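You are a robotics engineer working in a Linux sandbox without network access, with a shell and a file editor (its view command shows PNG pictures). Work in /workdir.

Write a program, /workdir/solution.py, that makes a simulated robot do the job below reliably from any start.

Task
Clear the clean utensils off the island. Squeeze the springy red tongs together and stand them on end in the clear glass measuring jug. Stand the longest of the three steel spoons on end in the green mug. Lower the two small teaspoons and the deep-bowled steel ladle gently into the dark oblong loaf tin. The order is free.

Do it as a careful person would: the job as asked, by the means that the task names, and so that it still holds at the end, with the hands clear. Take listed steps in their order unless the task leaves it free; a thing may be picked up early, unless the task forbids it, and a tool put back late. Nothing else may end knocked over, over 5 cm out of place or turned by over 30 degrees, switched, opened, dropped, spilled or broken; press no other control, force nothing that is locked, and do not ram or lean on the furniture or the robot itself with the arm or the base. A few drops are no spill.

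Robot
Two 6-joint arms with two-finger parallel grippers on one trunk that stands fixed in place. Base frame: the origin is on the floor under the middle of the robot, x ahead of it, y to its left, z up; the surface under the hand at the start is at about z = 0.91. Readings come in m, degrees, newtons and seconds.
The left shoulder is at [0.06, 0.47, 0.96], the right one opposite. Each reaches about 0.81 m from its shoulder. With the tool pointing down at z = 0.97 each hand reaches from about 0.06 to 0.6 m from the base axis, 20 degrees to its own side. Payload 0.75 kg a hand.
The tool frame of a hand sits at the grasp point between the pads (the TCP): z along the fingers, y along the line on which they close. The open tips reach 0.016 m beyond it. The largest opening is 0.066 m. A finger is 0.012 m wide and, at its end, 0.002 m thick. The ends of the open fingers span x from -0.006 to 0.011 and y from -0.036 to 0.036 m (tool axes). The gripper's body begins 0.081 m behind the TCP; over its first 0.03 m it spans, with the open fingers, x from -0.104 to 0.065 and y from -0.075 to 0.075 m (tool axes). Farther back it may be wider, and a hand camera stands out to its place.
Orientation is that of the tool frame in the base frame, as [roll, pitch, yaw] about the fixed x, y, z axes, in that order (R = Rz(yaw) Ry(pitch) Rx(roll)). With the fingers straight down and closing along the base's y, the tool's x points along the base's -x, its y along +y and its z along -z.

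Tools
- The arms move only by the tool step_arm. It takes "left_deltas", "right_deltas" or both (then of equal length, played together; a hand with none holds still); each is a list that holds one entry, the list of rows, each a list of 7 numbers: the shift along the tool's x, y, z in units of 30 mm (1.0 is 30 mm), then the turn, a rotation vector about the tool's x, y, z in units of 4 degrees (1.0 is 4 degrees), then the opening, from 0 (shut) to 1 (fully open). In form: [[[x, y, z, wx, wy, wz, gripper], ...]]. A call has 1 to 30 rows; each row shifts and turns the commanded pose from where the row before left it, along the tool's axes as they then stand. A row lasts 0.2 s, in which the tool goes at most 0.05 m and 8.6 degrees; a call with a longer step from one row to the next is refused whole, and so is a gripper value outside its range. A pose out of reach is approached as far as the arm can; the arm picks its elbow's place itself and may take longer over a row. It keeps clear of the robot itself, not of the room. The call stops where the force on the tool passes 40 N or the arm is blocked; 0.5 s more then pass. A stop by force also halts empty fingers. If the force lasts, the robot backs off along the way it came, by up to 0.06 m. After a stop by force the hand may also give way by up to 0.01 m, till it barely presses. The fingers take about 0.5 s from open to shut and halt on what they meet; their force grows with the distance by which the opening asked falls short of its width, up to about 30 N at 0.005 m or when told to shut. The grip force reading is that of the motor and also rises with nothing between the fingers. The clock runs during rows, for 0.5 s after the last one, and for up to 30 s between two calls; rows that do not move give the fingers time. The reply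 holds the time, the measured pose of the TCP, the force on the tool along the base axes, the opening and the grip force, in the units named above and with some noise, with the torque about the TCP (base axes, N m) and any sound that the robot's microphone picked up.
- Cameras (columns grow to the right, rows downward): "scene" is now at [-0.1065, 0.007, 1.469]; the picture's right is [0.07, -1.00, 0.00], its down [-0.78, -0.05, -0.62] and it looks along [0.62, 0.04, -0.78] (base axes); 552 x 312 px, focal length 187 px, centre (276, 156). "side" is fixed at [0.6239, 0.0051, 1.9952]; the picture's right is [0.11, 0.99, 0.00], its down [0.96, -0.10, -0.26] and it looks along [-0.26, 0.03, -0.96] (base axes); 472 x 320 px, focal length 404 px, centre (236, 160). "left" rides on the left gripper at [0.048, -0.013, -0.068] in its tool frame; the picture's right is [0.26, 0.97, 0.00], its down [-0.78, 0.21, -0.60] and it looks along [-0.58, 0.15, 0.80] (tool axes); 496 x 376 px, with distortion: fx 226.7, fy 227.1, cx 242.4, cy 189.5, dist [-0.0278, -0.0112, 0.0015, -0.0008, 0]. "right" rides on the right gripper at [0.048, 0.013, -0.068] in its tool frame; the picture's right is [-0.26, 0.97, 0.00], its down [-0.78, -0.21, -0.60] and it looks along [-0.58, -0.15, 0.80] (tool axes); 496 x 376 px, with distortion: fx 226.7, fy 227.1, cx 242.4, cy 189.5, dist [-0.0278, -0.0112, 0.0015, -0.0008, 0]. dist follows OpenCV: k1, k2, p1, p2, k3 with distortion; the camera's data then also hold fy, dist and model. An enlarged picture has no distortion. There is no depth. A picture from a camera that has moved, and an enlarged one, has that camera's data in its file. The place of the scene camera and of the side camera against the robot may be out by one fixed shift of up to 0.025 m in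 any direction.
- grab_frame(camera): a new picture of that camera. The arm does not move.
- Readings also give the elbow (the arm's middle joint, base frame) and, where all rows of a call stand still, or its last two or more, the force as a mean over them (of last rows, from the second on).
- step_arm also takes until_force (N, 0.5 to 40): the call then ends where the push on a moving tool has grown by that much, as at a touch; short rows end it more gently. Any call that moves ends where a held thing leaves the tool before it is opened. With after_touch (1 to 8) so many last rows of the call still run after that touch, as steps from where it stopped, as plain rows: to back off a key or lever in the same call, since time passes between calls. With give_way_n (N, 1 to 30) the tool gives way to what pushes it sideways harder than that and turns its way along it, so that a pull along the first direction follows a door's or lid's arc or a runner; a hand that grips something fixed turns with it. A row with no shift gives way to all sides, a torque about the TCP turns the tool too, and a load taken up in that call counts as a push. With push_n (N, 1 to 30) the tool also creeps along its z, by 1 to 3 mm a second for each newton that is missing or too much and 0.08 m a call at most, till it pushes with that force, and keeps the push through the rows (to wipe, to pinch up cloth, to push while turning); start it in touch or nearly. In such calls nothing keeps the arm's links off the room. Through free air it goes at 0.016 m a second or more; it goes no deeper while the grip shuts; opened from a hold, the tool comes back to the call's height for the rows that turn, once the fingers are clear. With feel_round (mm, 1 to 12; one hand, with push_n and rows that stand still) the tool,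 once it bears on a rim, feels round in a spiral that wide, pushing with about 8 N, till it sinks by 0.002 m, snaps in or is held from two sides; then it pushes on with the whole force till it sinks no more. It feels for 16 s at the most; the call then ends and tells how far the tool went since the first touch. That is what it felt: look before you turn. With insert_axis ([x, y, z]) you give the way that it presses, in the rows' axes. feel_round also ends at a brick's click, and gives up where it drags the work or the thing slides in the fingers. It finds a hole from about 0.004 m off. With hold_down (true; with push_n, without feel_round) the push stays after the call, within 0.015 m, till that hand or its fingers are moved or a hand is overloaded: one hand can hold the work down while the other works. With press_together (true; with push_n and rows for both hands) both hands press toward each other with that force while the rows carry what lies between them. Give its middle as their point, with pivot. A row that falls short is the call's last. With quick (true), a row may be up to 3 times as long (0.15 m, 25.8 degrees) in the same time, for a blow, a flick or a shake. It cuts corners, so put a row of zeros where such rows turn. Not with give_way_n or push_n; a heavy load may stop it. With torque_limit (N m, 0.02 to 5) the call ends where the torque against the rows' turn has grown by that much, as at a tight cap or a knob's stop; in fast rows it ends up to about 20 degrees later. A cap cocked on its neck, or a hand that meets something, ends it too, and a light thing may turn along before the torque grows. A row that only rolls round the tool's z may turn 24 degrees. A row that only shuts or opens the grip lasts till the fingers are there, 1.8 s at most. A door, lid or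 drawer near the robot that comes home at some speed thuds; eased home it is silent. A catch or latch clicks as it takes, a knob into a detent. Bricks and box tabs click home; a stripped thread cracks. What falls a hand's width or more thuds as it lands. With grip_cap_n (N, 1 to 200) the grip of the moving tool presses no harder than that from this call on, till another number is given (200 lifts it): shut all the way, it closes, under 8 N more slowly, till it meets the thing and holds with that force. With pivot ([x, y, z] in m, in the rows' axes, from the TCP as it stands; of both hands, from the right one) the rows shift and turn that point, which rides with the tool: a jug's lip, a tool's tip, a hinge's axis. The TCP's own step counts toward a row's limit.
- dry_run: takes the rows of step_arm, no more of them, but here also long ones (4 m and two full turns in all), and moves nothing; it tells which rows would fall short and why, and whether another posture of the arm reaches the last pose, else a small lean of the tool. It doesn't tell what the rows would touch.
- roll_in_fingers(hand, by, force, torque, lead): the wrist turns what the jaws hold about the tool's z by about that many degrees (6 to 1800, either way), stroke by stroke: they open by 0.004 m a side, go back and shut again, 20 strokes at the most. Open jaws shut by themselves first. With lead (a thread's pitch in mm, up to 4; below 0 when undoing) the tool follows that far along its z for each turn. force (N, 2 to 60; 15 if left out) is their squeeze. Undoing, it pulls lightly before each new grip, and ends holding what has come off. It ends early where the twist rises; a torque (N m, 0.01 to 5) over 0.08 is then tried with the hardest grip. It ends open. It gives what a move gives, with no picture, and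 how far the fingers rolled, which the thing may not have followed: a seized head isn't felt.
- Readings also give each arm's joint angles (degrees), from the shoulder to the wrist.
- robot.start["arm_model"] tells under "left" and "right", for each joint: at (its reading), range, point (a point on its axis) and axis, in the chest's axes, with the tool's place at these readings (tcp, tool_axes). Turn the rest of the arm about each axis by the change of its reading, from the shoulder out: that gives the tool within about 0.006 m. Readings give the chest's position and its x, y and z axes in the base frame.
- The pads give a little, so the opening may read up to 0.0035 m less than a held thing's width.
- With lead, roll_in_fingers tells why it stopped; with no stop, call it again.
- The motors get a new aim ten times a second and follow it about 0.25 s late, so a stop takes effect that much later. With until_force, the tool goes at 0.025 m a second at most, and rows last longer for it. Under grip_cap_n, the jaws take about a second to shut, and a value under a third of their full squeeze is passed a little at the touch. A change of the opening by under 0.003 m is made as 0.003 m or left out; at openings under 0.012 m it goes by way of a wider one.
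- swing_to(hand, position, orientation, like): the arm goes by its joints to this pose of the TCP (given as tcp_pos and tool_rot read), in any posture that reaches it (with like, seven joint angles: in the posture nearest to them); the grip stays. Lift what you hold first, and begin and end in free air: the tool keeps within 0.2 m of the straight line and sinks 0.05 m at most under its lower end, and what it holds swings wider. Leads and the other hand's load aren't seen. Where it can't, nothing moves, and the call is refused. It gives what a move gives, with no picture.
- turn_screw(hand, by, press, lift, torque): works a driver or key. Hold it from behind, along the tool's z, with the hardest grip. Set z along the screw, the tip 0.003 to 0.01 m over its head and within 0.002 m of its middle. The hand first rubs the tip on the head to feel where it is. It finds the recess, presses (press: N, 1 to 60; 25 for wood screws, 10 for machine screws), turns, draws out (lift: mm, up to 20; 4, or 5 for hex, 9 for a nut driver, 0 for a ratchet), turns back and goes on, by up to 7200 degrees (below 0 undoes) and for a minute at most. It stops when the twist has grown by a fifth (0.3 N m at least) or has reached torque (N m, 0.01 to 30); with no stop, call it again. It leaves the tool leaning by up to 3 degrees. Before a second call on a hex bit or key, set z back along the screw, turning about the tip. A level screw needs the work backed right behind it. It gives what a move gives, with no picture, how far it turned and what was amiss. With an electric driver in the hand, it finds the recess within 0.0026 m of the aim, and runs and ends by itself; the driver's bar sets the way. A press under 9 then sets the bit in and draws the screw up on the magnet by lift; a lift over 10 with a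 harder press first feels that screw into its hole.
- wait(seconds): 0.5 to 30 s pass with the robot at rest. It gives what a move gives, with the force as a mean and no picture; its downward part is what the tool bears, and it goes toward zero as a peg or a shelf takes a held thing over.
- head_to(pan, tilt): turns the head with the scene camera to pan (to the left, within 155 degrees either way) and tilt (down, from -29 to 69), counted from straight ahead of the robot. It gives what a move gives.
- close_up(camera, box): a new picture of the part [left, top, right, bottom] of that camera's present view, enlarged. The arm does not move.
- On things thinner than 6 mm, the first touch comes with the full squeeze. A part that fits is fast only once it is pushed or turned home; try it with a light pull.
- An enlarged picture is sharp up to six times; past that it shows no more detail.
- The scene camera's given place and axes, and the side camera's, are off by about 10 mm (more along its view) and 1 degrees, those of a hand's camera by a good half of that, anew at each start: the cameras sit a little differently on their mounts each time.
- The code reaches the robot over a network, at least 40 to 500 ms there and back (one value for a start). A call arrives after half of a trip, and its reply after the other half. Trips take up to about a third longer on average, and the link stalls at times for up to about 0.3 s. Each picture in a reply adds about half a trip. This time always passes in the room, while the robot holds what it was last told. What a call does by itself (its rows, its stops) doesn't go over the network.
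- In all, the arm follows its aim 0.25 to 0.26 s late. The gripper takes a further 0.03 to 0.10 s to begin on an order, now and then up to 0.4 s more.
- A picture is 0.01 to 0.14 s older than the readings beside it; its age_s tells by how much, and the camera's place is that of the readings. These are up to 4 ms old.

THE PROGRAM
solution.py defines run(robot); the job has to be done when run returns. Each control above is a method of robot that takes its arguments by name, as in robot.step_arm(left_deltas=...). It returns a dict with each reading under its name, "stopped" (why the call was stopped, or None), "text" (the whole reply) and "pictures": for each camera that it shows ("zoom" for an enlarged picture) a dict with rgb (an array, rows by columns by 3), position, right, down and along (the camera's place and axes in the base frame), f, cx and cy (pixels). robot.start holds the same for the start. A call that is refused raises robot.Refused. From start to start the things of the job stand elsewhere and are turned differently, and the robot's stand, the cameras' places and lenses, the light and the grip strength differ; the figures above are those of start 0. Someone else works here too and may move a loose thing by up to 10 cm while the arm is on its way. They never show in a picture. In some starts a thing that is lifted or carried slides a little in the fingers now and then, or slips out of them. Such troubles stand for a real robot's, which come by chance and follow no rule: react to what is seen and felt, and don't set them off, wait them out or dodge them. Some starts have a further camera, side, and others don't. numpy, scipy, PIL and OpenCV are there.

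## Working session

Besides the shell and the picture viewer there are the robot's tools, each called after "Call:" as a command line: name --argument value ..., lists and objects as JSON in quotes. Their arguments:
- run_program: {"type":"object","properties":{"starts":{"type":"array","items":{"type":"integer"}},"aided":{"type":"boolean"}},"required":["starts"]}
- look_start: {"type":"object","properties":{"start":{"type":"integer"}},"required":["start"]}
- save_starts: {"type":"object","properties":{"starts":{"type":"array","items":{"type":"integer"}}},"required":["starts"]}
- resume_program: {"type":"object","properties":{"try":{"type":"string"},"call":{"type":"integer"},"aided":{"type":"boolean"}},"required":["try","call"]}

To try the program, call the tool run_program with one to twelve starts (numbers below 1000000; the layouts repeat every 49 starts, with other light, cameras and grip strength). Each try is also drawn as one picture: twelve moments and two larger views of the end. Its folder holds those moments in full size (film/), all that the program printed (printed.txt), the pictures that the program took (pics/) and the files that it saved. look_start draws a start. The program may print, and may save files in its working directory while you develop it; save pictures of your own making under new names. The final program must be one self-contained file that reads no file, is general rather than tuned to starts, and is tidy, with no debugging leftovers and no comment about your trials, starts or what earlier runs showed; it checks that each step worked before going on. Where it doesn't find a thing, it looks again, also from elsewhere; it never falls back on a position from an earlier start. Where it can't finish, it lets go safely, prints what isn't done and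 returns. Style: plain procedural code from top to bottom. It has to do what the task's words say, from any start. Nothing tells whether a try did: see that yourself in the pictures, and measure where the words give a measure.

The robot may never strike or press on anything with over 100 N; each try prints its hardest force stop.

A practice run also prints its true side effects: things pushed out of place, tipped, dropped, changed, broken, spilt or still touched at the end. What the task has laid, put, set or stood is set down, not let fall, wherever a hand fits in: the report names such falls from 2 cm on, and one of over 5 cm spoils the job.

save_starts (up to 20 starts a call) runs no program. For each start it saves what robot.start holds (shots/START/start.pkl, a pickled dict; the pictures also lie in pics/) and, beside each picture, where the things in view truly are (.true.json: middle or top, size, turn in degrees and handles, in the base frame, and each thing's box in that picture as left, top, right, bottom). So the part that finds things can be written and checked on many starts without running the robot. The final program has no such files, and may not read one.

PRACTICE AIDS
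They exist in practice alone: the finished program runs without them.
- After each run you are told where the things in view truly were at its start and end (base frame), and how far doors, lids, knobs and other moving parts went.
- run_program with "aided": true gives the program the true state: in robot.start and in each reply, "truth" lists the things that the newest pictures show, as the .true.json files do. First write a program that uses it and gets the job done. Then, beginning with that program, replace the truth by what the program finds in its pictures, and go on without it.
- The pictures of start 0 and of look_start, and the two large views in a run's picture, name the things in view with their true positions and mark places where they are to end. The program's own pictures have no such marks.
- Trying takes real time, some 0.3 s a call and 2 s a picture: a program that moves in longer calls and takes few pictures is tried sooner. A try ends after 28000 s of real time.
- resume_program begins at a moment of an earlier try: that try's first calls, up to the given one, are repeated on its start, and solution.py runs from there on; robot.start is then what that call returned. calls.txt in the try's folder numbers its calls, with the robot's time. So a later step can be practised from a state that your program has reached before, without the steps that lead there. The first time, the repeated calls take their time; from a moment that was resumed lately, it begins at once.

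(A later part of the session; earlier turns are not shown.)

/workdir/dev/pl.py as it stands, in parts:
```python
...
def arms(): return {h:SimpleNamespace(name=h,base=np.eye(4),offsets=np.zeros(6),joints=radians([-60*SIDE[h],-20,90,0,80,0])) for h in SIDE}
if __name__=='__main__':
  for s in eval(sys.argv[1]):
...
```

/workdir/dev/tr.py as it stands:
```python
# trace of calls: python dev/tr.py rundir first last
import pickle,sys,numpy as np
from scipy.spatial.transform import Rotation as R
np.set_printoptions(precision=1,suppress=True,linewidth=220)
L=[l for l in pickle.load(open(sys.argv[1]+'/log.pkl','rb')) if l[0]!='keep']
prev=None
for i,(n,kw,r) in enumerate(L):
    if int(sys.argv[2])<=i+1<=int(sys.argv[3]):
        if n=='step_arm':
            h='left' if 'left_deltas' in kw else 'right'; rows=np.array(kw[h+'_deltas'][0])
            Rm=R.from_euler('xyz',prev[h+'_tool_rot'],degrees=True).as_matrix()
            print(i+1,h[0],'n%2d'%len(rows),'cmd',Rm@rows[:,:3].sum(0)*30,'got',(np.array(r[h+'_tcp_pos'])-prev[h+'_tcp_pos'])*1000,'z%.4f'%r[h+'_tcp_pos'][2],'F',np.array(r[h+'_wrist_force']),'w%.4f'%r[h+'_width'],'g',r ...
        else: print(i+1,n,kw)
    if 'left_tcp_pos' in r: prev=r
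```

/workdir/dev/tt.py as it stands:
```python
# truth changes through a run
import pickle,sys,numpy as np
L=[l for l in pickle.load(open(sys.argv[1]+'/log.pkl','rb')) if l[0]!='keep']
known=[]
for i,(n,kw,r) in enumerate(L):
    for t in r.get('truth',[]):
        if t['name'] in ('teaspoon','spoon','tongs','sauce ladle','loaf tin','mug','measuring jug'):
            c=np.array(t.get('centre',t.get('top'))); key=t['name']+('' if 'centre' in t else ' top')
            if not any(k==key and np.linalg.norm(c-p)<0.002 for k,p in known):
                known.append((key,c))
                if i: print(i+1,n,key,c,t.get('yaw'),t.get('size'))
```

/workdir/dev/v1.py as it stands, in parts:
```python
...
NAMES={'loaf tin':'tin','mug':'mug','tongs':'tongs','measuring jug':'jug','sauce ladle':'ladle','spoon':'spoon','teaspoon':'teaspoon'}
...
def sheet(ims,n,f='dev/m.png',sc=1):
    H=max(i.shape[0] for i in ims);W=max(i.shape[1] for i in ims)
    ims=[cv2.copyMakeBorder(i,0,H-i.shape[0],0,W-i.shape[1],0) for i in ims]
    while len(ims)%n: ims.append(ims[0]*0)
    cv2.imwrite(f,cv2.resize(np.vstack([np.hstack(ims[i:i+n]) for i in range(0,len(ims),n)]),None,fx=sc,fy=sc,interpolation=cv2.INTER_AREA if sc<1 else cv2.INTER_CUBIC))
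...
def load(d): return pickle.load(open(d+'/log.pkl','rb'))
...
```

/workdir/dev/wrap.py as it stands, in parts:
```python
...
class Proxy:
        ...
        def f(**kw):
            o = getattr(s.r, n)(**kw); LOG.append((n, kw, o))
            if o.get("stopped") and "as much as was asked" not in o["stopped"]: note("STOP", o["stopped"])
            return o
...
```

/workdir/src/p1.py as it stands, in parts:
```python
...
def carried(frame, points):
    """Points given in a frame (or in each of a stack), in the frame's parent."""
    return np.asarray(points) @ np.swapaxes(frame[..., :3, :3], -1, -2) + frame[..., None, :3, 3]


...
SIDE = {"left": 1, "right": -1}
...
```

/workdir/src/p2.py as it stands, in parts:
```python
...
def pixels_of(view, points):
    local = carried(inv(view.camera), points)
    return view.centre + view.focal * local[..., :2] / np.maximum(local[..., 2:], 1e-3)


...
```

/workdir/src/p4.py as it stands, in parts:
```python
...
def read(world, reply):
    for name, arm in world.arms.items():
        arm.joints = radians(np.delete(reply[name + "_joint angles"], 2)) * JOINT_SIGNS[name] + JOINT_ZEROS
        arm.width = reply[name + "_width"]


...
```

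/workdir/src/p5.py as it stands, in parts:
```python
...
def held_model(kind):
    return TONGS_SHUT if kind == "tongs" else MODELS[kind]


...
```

View /workdir/dev/m.png

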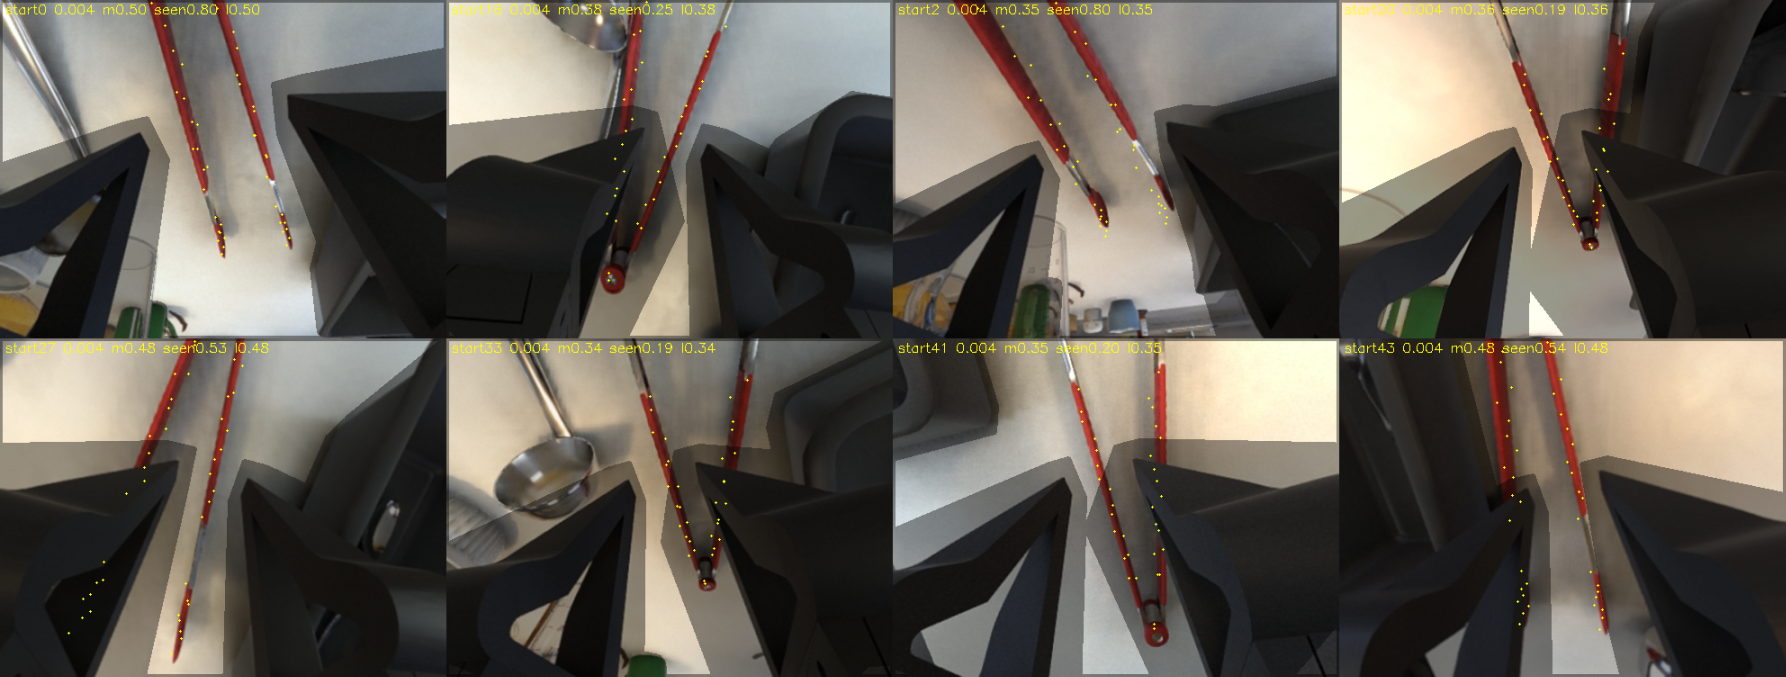

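```bash
cd /workdir; export OMP_NUM_THREADS=1 OPENBLAS_NUM_THREADS=1; for r in "54 60" "110 115" "341 347"; do python dev/tr.py runs/008_start16 $r 30; done; grep -E '^(5[0-9]|60|11[0-5]|34[0-7]) ' runs/008_start16/notes.txt | cut -c1-110; grep -h -E ' touch ' runs/008_start*/notes.txt | awk '{print $3}' | sort -n | tr '\n' ' '
```

```text
54 l n 4 cmd [ 0.1  0.1 -5.8] got [ 0.5  0.  -3.4] z0.9259 F [ 2.6 -1.9 15.7] w0.0325 g 1.0 t1.6  
55 l n 3 cmd [ 0.   0.  -2.2] got [0.3 0.1 0. ] z0.9259 F [ 6.9 -2.2 22.3] w0.0329 g 1.4 t1.3  
56 l n 3 cmd [ 0.   0.  -2.2] got [0.5 0.  0.2] z0.9261 F [ 3.3 -0.2 27.9] w0.0332 g 2.7 t1.4  
57 l n 3 cmd [ 0.   0.  -2.3] got [0.  0.1 0.1] z0.9262 F [ 4.  -1.6 31.6] w0.0335 g 3.4 t1.3  
58 l n 1 cmd [0. 0. 0.] got [-0.3 -1.2  0. ] z0.9262 F [ 3.4 -1.4  5.7] w0.0189 g 0.1 t1.0  stopped in row 1 (left hand): 
59 l n 1 cmd [0. 0. 0.] got [-4.7  1.2  0. ] z0.9262 F [ 1.5 -0.7  0.1] w0.0053 g 23.3 t1.1  
60 l n 8 cmd [ -2.9  -3.9 125.5] got [ -4.8  -2.2 102.4] z1.0286 F [ 2.5 -2.9  2.8] w0.0000 g 17.3 t2.6  stopped in row 7 (left hand): 
110 l n 4 cmd [ 0.  -0.  -5.4] got [ 1.1  0.1 -3.1] z0.9262 F [ 3.7 -2.1 17.3] w0.0319 g 1.0 t1.6  
111 l n 3 cmd [ 0.  -0.  -2.3] got [0.3 0.1 0. ] z0.9262 F [ 4.4 -1.8 25.3] w0.0325 g 2.0 t1.3  
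112 l n 3 cmd [ 0.  -0.  -2.4] got [0.2 0.  0. ] z0.9262 F [ 2.8 -0.4 30.4] w0.0329 g 2.4 t1.3  
113 l n 3 cmd [ 0.  -0.  -2.5] got [0.4 0.1 0. ] z0.9262 F [ 2.  -2.4 36.9] w0.0335 g 3.9 t1.4  
114 l n 1 cmd [0. 0. 0.] got [-1.2 -1.2  0.5] z0.9267 F [ 5.5  0.2 14.2] w0.0260 g 0.1 t0.9  stopped in row 1 (left hand): 
115 l n 1 cmd [0. 0. 0.] got [-4.7  0.7 -0.1] z0.9266 F [-6.9  2.5 -0.6] w0.0019 g 22.9 t1.1  
341 l n 4 cmd [ 0.   0.1 -6.4] got [ 0.3 -0.1 -3.8] z0.9263 F [ 4.7  0.  17.7] w0.0316 g 0.2 t1.6  
342 l n 3 cmd [ 0.   0.  -2.4] got [0.1 0.1 0. ] z0.9263 F [ 5.7  0.2 24.2] w0.0319 g 0.1 t1.3  
343 l n 3 cmd [ 0.   0.  -2.4] got [0.2 0.1 0. ] z0.9263 F [ 2.5  0.8 29.6] w0.0319 g 0.0 t1.5  
344 l n 3 cmd [ 0.   0.  -2.6] got [0.1 0.1 0. ] z0.9263 F [ 0.   0.7 35.9] w0.0322 g 0.5 t1.3  
345 l n 1 cmd [0. 0. 0.] got [-4.3 -5.1  0.1] z0.9264 F [-4.7  2.9 -1.5] w0.0121 g 0.1 t1.1  stopped in row 1 (left hand): 
346 l n 1 cmd [0. 0. 0.] got [-1.2 -0.3 -0.2] z0.9262 F [-5.9  2.8  0.5] w0.0059 g 23.0 t1.1  
347 l n 8 cmd [  1.3  -2.3 124.1] got [ -3.1  -1.4 114.5] z1.0407 F [  0.8   0.1 -10.4] w0.0056 g 23.0 t2.3  
50 look 0.004 teaspoon 0.39 [-0.0007 -0.0011  0.    ]
51 down [0.0015 0.0004 0.0011]
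52 down [-0.001  -0.0009 -0.0006]
53 lower 0.007 0.0071
54 lower 0.0052 0.0037
55 lower 0.0015 -0.0
56 lower 0.0015 -0.0001
57 lower 0.0017 0.0002
57 touch 0.0015 [0.0002 0.0011 0.0015]
58 STOP stopped in row 1 (left hand): the force on the tool passed its limit at 50 N (the readings are from af
59 shut 0.0053 [-0.0051 -0.0007  0.0006]
60 STOP stopped in row 7 (left hand): the held thing left the tool; the commanded pose is now the measured one
60 TROUBLE the left arm was stopped in row 7 (left hand): the held thing left the tool; the commanded pose is 
110 lower 0.0047 0.0031
111 lower 0.0016 -0.0001
112 lower 0.0017 -0.0001
113 lower 0.0018 -0.0001
113 touch 0.0019 [0.0025 0.0029 0.0019]
114 STOP stopped in row 1 (left hand): the force on the tool passed its limit at 62 N (the readings are from a
115 shut 0.0019 [-0.0059 -0.0001  0.0007]
115 TROUBLE the fingers aren't holding the teaspoon
340 lower 0.007 0.0081
341 lower 0.0058 0.0041
342 lower 0.0017 -0.0
343 lower 0.0017 -0.0002
344 lower 0.0019 -0.0001
344 touch 0.002 [ 0.0009 -0.0004  0.002 ]
345 STOP stopped in row 1 (left hand): the force on the tool passed its limit at 46 N (the readings are from a
346 shut 0.0059 [-0.0059 -0.0057 -0.0002]
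-0.0043 -0.0033 -0.0031 -0.0028 -0.0022 -0.0019 -0.0008 -0.0007 -0.0005 -0.0005 -0.0005 -0.0004 -0.0004 -0.0003 -0.0002 -0.0002 -0.0002 -0.0001 -0.0001 -0.0001 -0.0 0.0 0.0001 0.0002 0.0002 0.0002 0.0003 0.0003 0.0003 0.0004 0.0004 0.0006 0.0006 0.0006 0.0006 0.0007 0.0007 0.0007 0.0009 0.001 0.0015 0.0015 0.0015 0.0019 0.002 0.0023 0.0024 0.0026 0.0027 0.0029 0.0029 0.0034 0.0035 0.0039 0.004 0.0041 0.0049 0.0056 
```

```bash
cd /workdir; export OMP_NUM_THREADS=1 OPENBLAS_NUM_THREADS=1; cat > dev/lo.py <<'E'
import sys,pickle,numpy as np
for d in sys.argv[1:]:
    L=[l for l in pickle.load(open(d+'/log.pkl','rb')) if l[0]!='keep']; seq=[]; kind=''
    for ln in open(d+'/notes.txt'):
        w=ln.split()
        if len(w)<2: continue
        if w[1]=='plan': kind=w[2]
        if w[1]=='lower':
            n=int(w[0]); h='left' if 'left_deltas' in L[n-1][1] else 'right'; f=L[n-1][2][h+'_wrist_force'][2]
            if not seq: seq.append('F%d'%L[n-2][2][h+'_wrist_force'][2])
            seq.append('%.1f>%.1f(%d)'%(float(w[2])*1e3,float(w[3])*1e3,f))
        elif seq and w[1]!='STOP':
            if any(float(s.split('>')[1].split('(')[0])<0.6*float(s.split('>')[0]) for s in seq[1:]): print(d[14:],kind[:4],w[1],' '.join(seq))
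            seq=[]
E
python dev/lo.py runs/008_start*
```

```text
0 teas set F5 7.0>7.4(6) 6.5>2.3(16) 4.2>0.7(24)
0 spoo set F-10 7.0>7.4(2) 3.8>1.0(3) 2.8>3.5(3)
0 tong set F4 7.0>7.0(4) 7.0>4.7(5) 2.8>-0.7(7) 3.5>0.0(8)
0 ladl touch F4 7.0>6.0(6) 5.9>3.4(13) 2.5>-0.7(17) 3.2>0.7(21) 2.5>-0.0(24)
0 ladl set F5 7.0>7.1(6) 6.6>5.0(10) 1.6>0.0(17) 1.6>0.1(22) 1.5>0.3(24)
15 teas touch F6 7.0>8.6(7) 4.9>3.8(10) 1.1>0.5(15)
16 teas touch F6 7.0>7.1(7) 5.2>3.7(15) 1.5>-0.0(22) 1.5>-0.1(27) 1.7>0.2(31)
16 teas touch F7 7.0>8.5(7) 4.7>3.1(17) 1.6>-0.1(25) 1.7>-0.1(30) 1.8>-0.1(36)
16 ladl touch F6 7.0>7.7(4) 6.7>2.6(9) 4.1>-0.8(17)
16 tong set F4 7.0>1.0(6) 7.0>1.3(8)
16 ladl touch F5 7.0>10.4(0) 2.5>-0.4(7) 2.9>-0.6(15)
16 teas touch F7 7.0>8.1(7) 5.8>4.1(17) 1.7>-0.0(24) 1.7>-0.2(29) 1.9>-0.1(35)
2 teas touch F7 7.0>8.0(7) 5.5>0.9(20) 4.6>0.6(29)
2 teas set F5 7.0>7.7(14) 4.8>0.5(16) 4.3>1.3(16)
2 ladl touch F6 7.0>7.6(6) 6.2>0.7(20) 5.5>-0.1(26)
2 ladl set F6 7.0>3.5(18) 7.0>-0.1(25)
2 tong set F4 7.0>8.2(4) 6.1>-0.4(7) 6.5>0.6(10)
20 teas touch F7 7.0>6.9(7) 6.9>4.3(18) 2.6>-0.5(24) 3.1>0.8(31) 2.3>-0.4(37)
20 ladl touch F5 7.0>7.1(6) 5.0>2.0(16) 2.9>-0.2(18) 3.1>-0.2(21)
20 ladl set F6 7.0>7.1(6) 6.0>4.1(14) 1.9>0.5(18) 1.4>3.4(13)
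20 spoo touch F6 7.0>8.1(6) 6.5>4.4(12) 2.1>0.6(18) 1.6>-0.2(18) 1.8>0.3(21)
25 teas touch F5 7.0>5.7(14) 2.6>0.3(17) 2.2>0.0(19) 2.2>-0.2(22)
27 teas touch F7 7.0>7.5(6) 5.8>3.9(16) 1.8>-0.0(19) 1.8>0.2(21) 1.6>0.2(24)
27 teas touch F7 7.0>7.7(7) 5.6>0.8(23) 4.8>0.7(35)
27 spoo touch F6 7.0>7.0(7) 5.8>2.4(18) 3.4>0.2(23) 3.2>0.2(28)
27 tong plan F6 7.0>8.2(5) 7.0>5.6(11) 2.2>-0.5(15) 2.6>0.4(16) 2.2>0.9(18)
27 tong set F4 7.0>6.9(4) 7.0>4.9(5) 2.1>0.5(6) 1.6>-0.4(6) 1.9>0.0(7)
33 teas set F7 7.0>7.8(7) 5.8>1.6(17) 4.2>0.5(21)
41 teas touch F7 7.0>8.6(6) 7.0>4.8(13) 2.5>0.5(16) 2.0>-0.1(18) 2.2>-0.1(22)
41 teas touch F7 7.0>6.6(7) 6.3>2.9(23) 3.4>0.3(32) 3.1>-0.8(5)
41 ladl touch F-1 6.8>3.5(5) 3.2>2.6(15)
41 ladl set F6 7.0>5.4(6) 6.5>3.6(9) 2.9>2.3(10)
41 spoo touch F7 7.0>9.3(7) 4.8>2.3(13) 2.5>-0.0(22) 2.5>-0.4(25)
41 tong set F2 7.0>9.1(4) 4.8>0.2(5) 4.6>-0.2(7)
43 tong find F0 5.1>1.7(4) 3.4>0.8(16) 2.6>-0.2(18)
```

```bash
cd /workdir; export OMP_NUM_THREADS=1 OPENBLAS_NUM_THREADS=1; for r in "53 55" "74 76" "94 96" "190 192"; do python dev/tr.py runs/008_start33 $r 25; done; python dev/tt.py runs/008_start33 | head -16 | cut -c1-70;  python dev/tr.py runs/008_start43 53 57 25; python dev/tt.py runs/008_start43 | head -5 | cut -c1-70; python dev/tr.py runs/008_start16 147 150 25; python - <<'E'
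exec(open('dev/v1.py').read())
for s in (33,43):
    L=load(f'runs/008_start{s}'); print([(t['centre'],t['yaw']) for l in L[:8] if l[0]!='keep' for t in l[2].get('truth',[]) if 'spoon' in t['name'] and 'centre' in t][:3])
E
```

```text
53 r n 4 cmd [  1.5  -1.9 -12.4] got [  1.9  -2.1 -12.2] z0.9360 F [-2.7 -6.4  2.1] w0.0321 g 0.1 t1.4  
54 r n 3 cmd [-0.  -0.  -3.8] got [ 0.5  0.  -2.6] z0.9334 F [1.  4.4 6.1] w0.0321 g 0.1 t1.3  
55 r n 1 cmd [0. 0. 0.] got [0.9 0.1 0.2] z0.9336 F [ 0.1 -2.   4.8] w0.0017 g 29.3 t1.1  
74 l n 4 cmd [-0.   0.  -5.8] got [-0.4  0.6 -4.8] z0.9267 F [ 3.9 -2.9  7.4] w0.0321 g 0.0 t1.5  
75 l n 1 cmd [0. 0. 0.] got [-0.1 -0.5 -1.6] z0.9251 F [-7.2  3.3  2.7] w0.0059 g 29.1 t1.0  
76 l n 8 cmd [  4.5   0.8 135.1] got [ 1.7  1.5 70.6] z0.9957 F [-3.2  1.1 -2.5] w0.0000 g 22.6 t2.4  stopped in row 5 (left ha
94 l n 4 cmd [-0.   0.1 -5.6] got [ 0.5 -0.3 -5.3] z0.9237 F [ 4.6 -2.1  6.6] w0.0321 g 0.1 t1.5  
95 l n 1 cmd [0. 0. 0.] got [-0.5 -0.2 -1. ] z0.9227 F [ 6.6 -3.1  7. ] w0.0064 g 28.7 t1.1  
96 l n 8 cmd [  4.2  -0.4 135.5] got [ 0.   1.9 88.8] z1.0115 F [ 0.7 -0.1  1.1] w0.0000 g 22.6 t2.3  stopped in row 6 (left ha
190 l n 4 cmd [ 0.   0.1 -7.5] got [ 0.1  0.4 -6.6] z0.9247 F [ 11.3 -14.   14.1] w0.0342 g 0.2 t1.4  
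191 l n 1 cmd [0. 0. 0.] got [-1.  -0.6 -0.2] z0.9245 F [ 13.  -16.2  16.3] w0.0090 g 29.0 t1.1  
192 l n 8 cmd [  6.6  -6.5 138. ] got [ 0.3  1.1 89.5] z1.0140 F [-6.7  9.5 -6.6] w0.0000 g 22.0 t2.4  stopped in row 6 (left ha
18 step_arm mug [0.63  0.208 0.957] 30.0 [0.116, 0.078, 0.095]
55 step_arm teaspoon [0.375 0.111 0.92 ] -108.0 [0.14, 0.029, 0.014]
57 step_arm teaspoon [0.376 0.11  0.917] -119.0 [0.14, 0.029, 0.014]
75 step_arm teaspoon [0.512 0.14  0.917] -86.0 [0.14, 0.029, 0.014]
76 step_arm teaspoon [0.508 0.146 0.917] -86.0 [0.14, 0.029, 0.014]
96 step_arm teaspoon [0.51  0.16  0.917] -86.0 [0.14, 0.029, 0.014]
113 step_arm teaspoon [0.512 0.16  0.917] -85.0 [0.14, 0.029, 0.014]
114 step_arm teaspoon [0.512 0.162 1.027] -84.0 [0.14, 0.029, 0.014]
116 step_arm teaspoon [ 0.336 -0.164  1.019] -79.0 [0.14, 0.029, 0.014
120 step_arm teaspoon [ 0.338 -0.161  0.965] -79.0 [0.14, 0.029, 0.014
121 step_arm teaspoon [ 0.338 -0.163  0.938] -79.0 [0.14, 0.029, 0.014
122 step_arm teaspoon [ 0.337 -0.163  0.929] -79.0 [0.14, 0.029, 0.014
123 step_arm teaspoon [ 0.337 -0.164  0.921] -79.0 [0.14, 0.029, 0.014
192 step_arm spoon [0.424 0.111 0.919] 93.0 [0.189, 0.039, 0.018]
212 step_arm spoon [0.422 0.111 0.919] 92.0 [0.189, 0.039, 0.018]
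213 step_arm spoon [0.425 0.111 1.027] 91.0 [0.189, 0.039, 0.018]
53 l n 4 cmd [-0.  -0.  -5.9] got [ 0.4  0.2 -5.5] z0.9267 F [ 4.5 -1.3 10.1] w0.0320 g 0.0 t1.4  
54 l n 1 cmd [0. 0. 0.] got [ 1.8  4.5 -0.1] z0.9266 F [ 6.8 -0.2 11.4] w0.0050 g 33.3 t1.0  
55 l n 8 cmd [  4.3   4.2 134.6] got [ -1.5   0.5 108.1] z1.0347 F [ 0.  -1.  -9.6] w0.0049 g 32.9 t2.2  
56 grab_frame {'camera': 'left'}
57 l n16 cmd [ 135.  -405.6  -18.8] got [-150.  -382.8   -8.2] z1.0265 F [-15.8  25.3  -9.4] w0.0018 g 32.7 t4.3  
19 step_arm measuring jug [ 0.63  -0.007  0.969] -90.0 [0.155, 0.109, 
54 step_arm teaspoon [0.515 0.349 0.917] 178.0 [0.14, 0.029, 0.014]
55 step_arm teaspoon [0.513 0.35  1.026] 178.0 [0.14, 0.029, 0.014]
57 step_arm teaspoon [ 0.366 -0.031  1.019] 100.0 [0.14, 0.029, 0.014]
58 step_arm teaspoon [ 0.348 -0.042  0.921] 96.0 [0.14, 0.029, 0.014]
147 r n 1 cmd [0. 0. 0.] got [-0.9  2.7 -0.6] z0.9290 F [15.5  5.4 18.1] w0.0115 g 23.0 t1.1  
148 r n 8 cmd [  5.6   5.5 140.8] got [ -0.1   2.2 100. ] z1.0290 F [ 1.6  1.  -8.9] w0.0115 g 22.4 t2.4  
149 grab_frame {'camera': 'right'}
150 r n13 cmd [-215.7  270.3  -38.6] got [-129.9  165.5   22.8] z1.0518 F [-13.8 -12.8 -10.2] w0.0000 g 17.8 t3.5  stopped in row 8 (right h
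[([0.423, 0.117, 0.919], 93.0), ([0.51, 0.14, 0.917], -90.0), ([0.37, 0.11, 0.917], -90.0)]
[([0.455, 0.211, 0.919], 101.0), ([0.513, 0.343, 0.917], 175.0), ([0.332, 0.28, 0.917], 170.0)]
```

```bash
cd /workdir; export OMP_NUM_THREADS=1 OPENBLAS_NUM_THREADS=1; cat > dev/mv.py <<'E'
exec(open('dev/v1.py').read())
for d in sys.argv[1:]:
    L=[l for l in load(d) if l[0]!='keep']; first={}; W=[]
    for i,(n,kw,r) in enumerate(L):
        for h in SIDE:
            if r.get(h+'_grip_force',0)>10: W.append(r[h+'_width'])
        for t in r.get('truth',[]):
            if 'centre' in t and 'spoon' not in t['name'] and t['name'] not in('tongs','sauce ladle'):
                c=np.array(t['centre']); p=first.setdefault(t['name'],[])
                if not p: p.append(c)
                elif min(norm(c-q) for q in p)>0.006 and t['name'] in NAMES: print(d,i,t['name'],(c-p[0])*1000); p.append(c)
    print(d,'small widths',sorted(set(w for w in W if w<0.004)))
E
python dev/mv.py runs/00[78]_*; python - <<'E'
import pickle
L=pickle.load(open('/workdir/runs/008_start33/log.pkl','rb'))
L=[l for l in L if l[0]!='keep']
print(L[75][2]['text'][:1500])
for t in L[0][2]['truth']: print({k:v for k,v in t.items() if k!='box'})
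E
```

```text
runs/007_start0 69 loaf tin [-7.  3.  0.]
runs/007_start0 small widths []
runs/007_start25 small widths [0.0]
runs/007_start41 192 loaf tin [-6.  1.  0.]
runs/007_start41 small widths []
runs/007_start43 183 loaf tin [6. 1. 6.]
runs/007_start43 small widths []
runs/007_start7 small widths [0.0]
runs/008_start0 small widths []
runs/008_start15 232 loaf tin [-8. -2.  0.]
runs/008_start15 small widths [0.0026, 0.0027]
runs/008_start16 283 loaf tin [ 6. -2.  0.]
runs/008_start16 small widths [0.0, 0.0019, 0.0028, 0.0031, 0.0037]
runs/008_start2 small widths []
runs/008_start20 small widths [0.0032]
runs/008_start25 small widths []
runs/008_start27 small widths [0.0031, 0.0034]
runs/008_start33 264 measuring jug [ 59.  60. -23.]
runs/008_start33 273 measuring jug [108. 116. -23.]
runs/008_start33 small widths [0.0, 0.0017, 0.0032, 0.0034]
runs/008_start41 small widths [0.0032]
runs/008_start43 small widths [0.0018, 0.0032]
time_s: 164.6
left_tcp_pos: [0.5075, 0.1656, 0.9957]
left_tool_rot: [-168.8, -22.4, -88.9]
left_wrist_force: [-3.2, 1.1, -2.5]
left_wrist_torque: [0.05, -0.15, 0.03]
left_width: 0.0
left_grip_force: 22.6
left_joint angles: [29.5, 22.6, 0.0, 74.6, 14.6, 62.1, 118.3]
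left_elbow: [0.2077, 0.3861, 1.2141]
right_tcp_pos: [0.3165, -0.454, 1.2251]
right_tool_rot: [175.5, 24.1, -105.1]
right_wrist_force: [-0.7, -0.7, -0.4]
right_wrist_torque: [0.0, -0.19, -0.12]
right_width: 0.0659
right_grip_force: 0.0
right_joint angles: [-14.9, -12.3, 0.0, 74.3, 27.9, 119.7, -77.1]
right_elbow: [0.054, -0.4688, 1.266]
left joints allow a turn about the tool's z of: [290.0, -50.0]
chest position: [-0.0001, -0.0001, 0.96]
chest axes: [[1.0, 0.0, 0.0], [0.0, 1.0, 0.0], [0.0, 0.0, 1.0]]
head pan, tilt: [-0.1, 45.1]
stopped in row 5 (left hand): the held thing left the tool; the commanded pose is now the measured one
{'name': 'tongs', 'centre': [0.508, -0.251, 0.925], 'size': [0.269, 0.045, 0.03], 'yaw': -89.0, 'tilt': 0, 'foot_top_z': [0.91, 0.94], 'handles': [[0.493, -0.219, 0.925]]}
{'name': 'measuring jug', 'top': [0.642, -0.058, 0.917], 'size': [0.055, 0.055], 'yaw': -78.0}
{'name': 'spoon', 'centre': [0.423, 0.117, 0.919], 'size': [0.189, 0.039, 0.018], 'yaw': 93.0, 'tilt': 0, 'foot_top_z': [0.91, 0.928], 'handles': [[0.424, 0.091, 0.918]]}
{'name': 'mug', 'top': [0.615, 0.199, 0.917], 'size': [0.051, 0.051], 'yaw': 30.0}
{'name': 'teaspoon', 'centre': [0.51, 0.14, 0.917], 'size': [0.14, 0.029, 0.014], 'yaw': -90.0, 'tilt': 0, 'foot_top_z': [0.91, 0.924], 'handles': [[0.51, 0.159, 0.917]]}
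{'name': 'loaf tin', 'centre': [0.366, -0.183, 0.945], 'size': [0.25, 0.13, 0.07], 'yaw': 109.0, 'tilt': 0, 'foot_top_z': [0.91, 0.98]}
{'name': 'teaspoon', 'centre': [0.37, 0.11, 0.917], 'size': [0.14, 0.029, 0.014], 'yaw': -90.0, 'tilt': 0, 'foot_top_z': [0.91, 0.924], 'handles': [[0.37, 0.129, 0.917]]}
{'name': 'sauce ladle', 'centre': [0.58, -0.33, 0.94], 'size': [0.201, 0.056, 0.059], 'yaw': 90.0, 'tilt': 0, 'foot_top_z': [0.91, 0.969], 'handles': [[0.579, -0.369, 0.929]]}
{'name': 'torch gas knob', 'centre': [0.575, 0.645, 1.058], 'handles': [[0.575, 0.645, 1.06]], 'moves': 'turns', 'axis': [0.0, 0.0, 1.0], 'pivot': [0.575, 0.645, 1.05], 'now': 0.0, 'shut_open': [0.0, 90.0]}
{'name': 'torch igniter', 'centre': [0.564, 0.674, 1.03], 'moves': 'slides', 'axis': [0.34, -0.94, 0.0], 'now': -0.0, 'shut_open': [0.0, 0.005]}
{'name': 'kitchen torch', 'centre': [0.585, 0.619, 0.98], 'size': [0.123, 0.067, 0.14], 'yaw': -70.0, 'tilt': 0, 'foot_top_z': [0.91, 1.05], 'handles': [[0.575, 0.645, 0.97]]}
{'name': 'sugar bowl', 'centre': [0.595, 0.4, 0.946], 'size': [0.096, 0.094, 0.072], 'yaw': -90.0, 'tilt': 0, 'foot_top_z': [0.91, 0.982]}
{'name': 'baked custard', 'centre': [0.61, 0.515, 0.934], 'size': [0.088, 0.088, 0.049], 'yaw': -60.0, 'tilt': 0, 'foot_top_z': [0.91, 0.959]}
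{'name': 'measuring jug', 'centre': [0.637, -0.036, 0.969], 'size': [0.155, 0.109, 0.118], 'yaw': -78.0, 'tilt': 0, 'foot_top_z': [0.91, 1.028], 'handles': [[0.624, 0.029, 0.98]]}
```

```bash
cd /workdir; export OMP_NUM_THREADS=1 OPENBLAS_NUM_THREADS=1; cat > dev/sg.py <<'E'
exec(open('dev/v1.py').read())
def change_map(view, before):
    now, then = (cv2.GaussianBlur(v.rgb.astype(np.float32), (0, 0), 1.0) for v in (view, before))
    patch=np.ones((3,3))
    excess=np.maximum(now-cv2.dilate(then,patch),cv2.erode(then,patch)-now).max(2)
    return np.clip((excess/(np.maximum(now,then).max(2)+30)-0.04)/0.1,0,1)
if __name__=='__main__':
  ims=[]
  for d in sys.argv[2:]:
    for l in load(d):
        if l[0]=='keep' and l[1]=='above' and l[2]['kind'] in sys.argv[1].split(','):
            k=l[2]
            for v,b in zip(k['views'],k['before']):
                im=v.rgb[:,:,::-1].copy(); c=change_map(v,b); c=cv2.cvtColor((c*255).astype(np.uint8),cv2.COLOR_GRAY2BGR)
                m=held_model(k['kind']); P=k['tool']@k['grip']
                for u in pixels_of(v,carried(P,m[m[:,7]>0,:3]))[::2]: cv2.circle(c,(int(u[0]),int(u[1])),1,(0,0,255),-1)
                ims+=[im,c]
  sheet(ims,4,sc=0.8)
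E
python dev/sg.py teaspoon,ladle,spoon,tongs runs/008_start2
```

```text
(no output)
```

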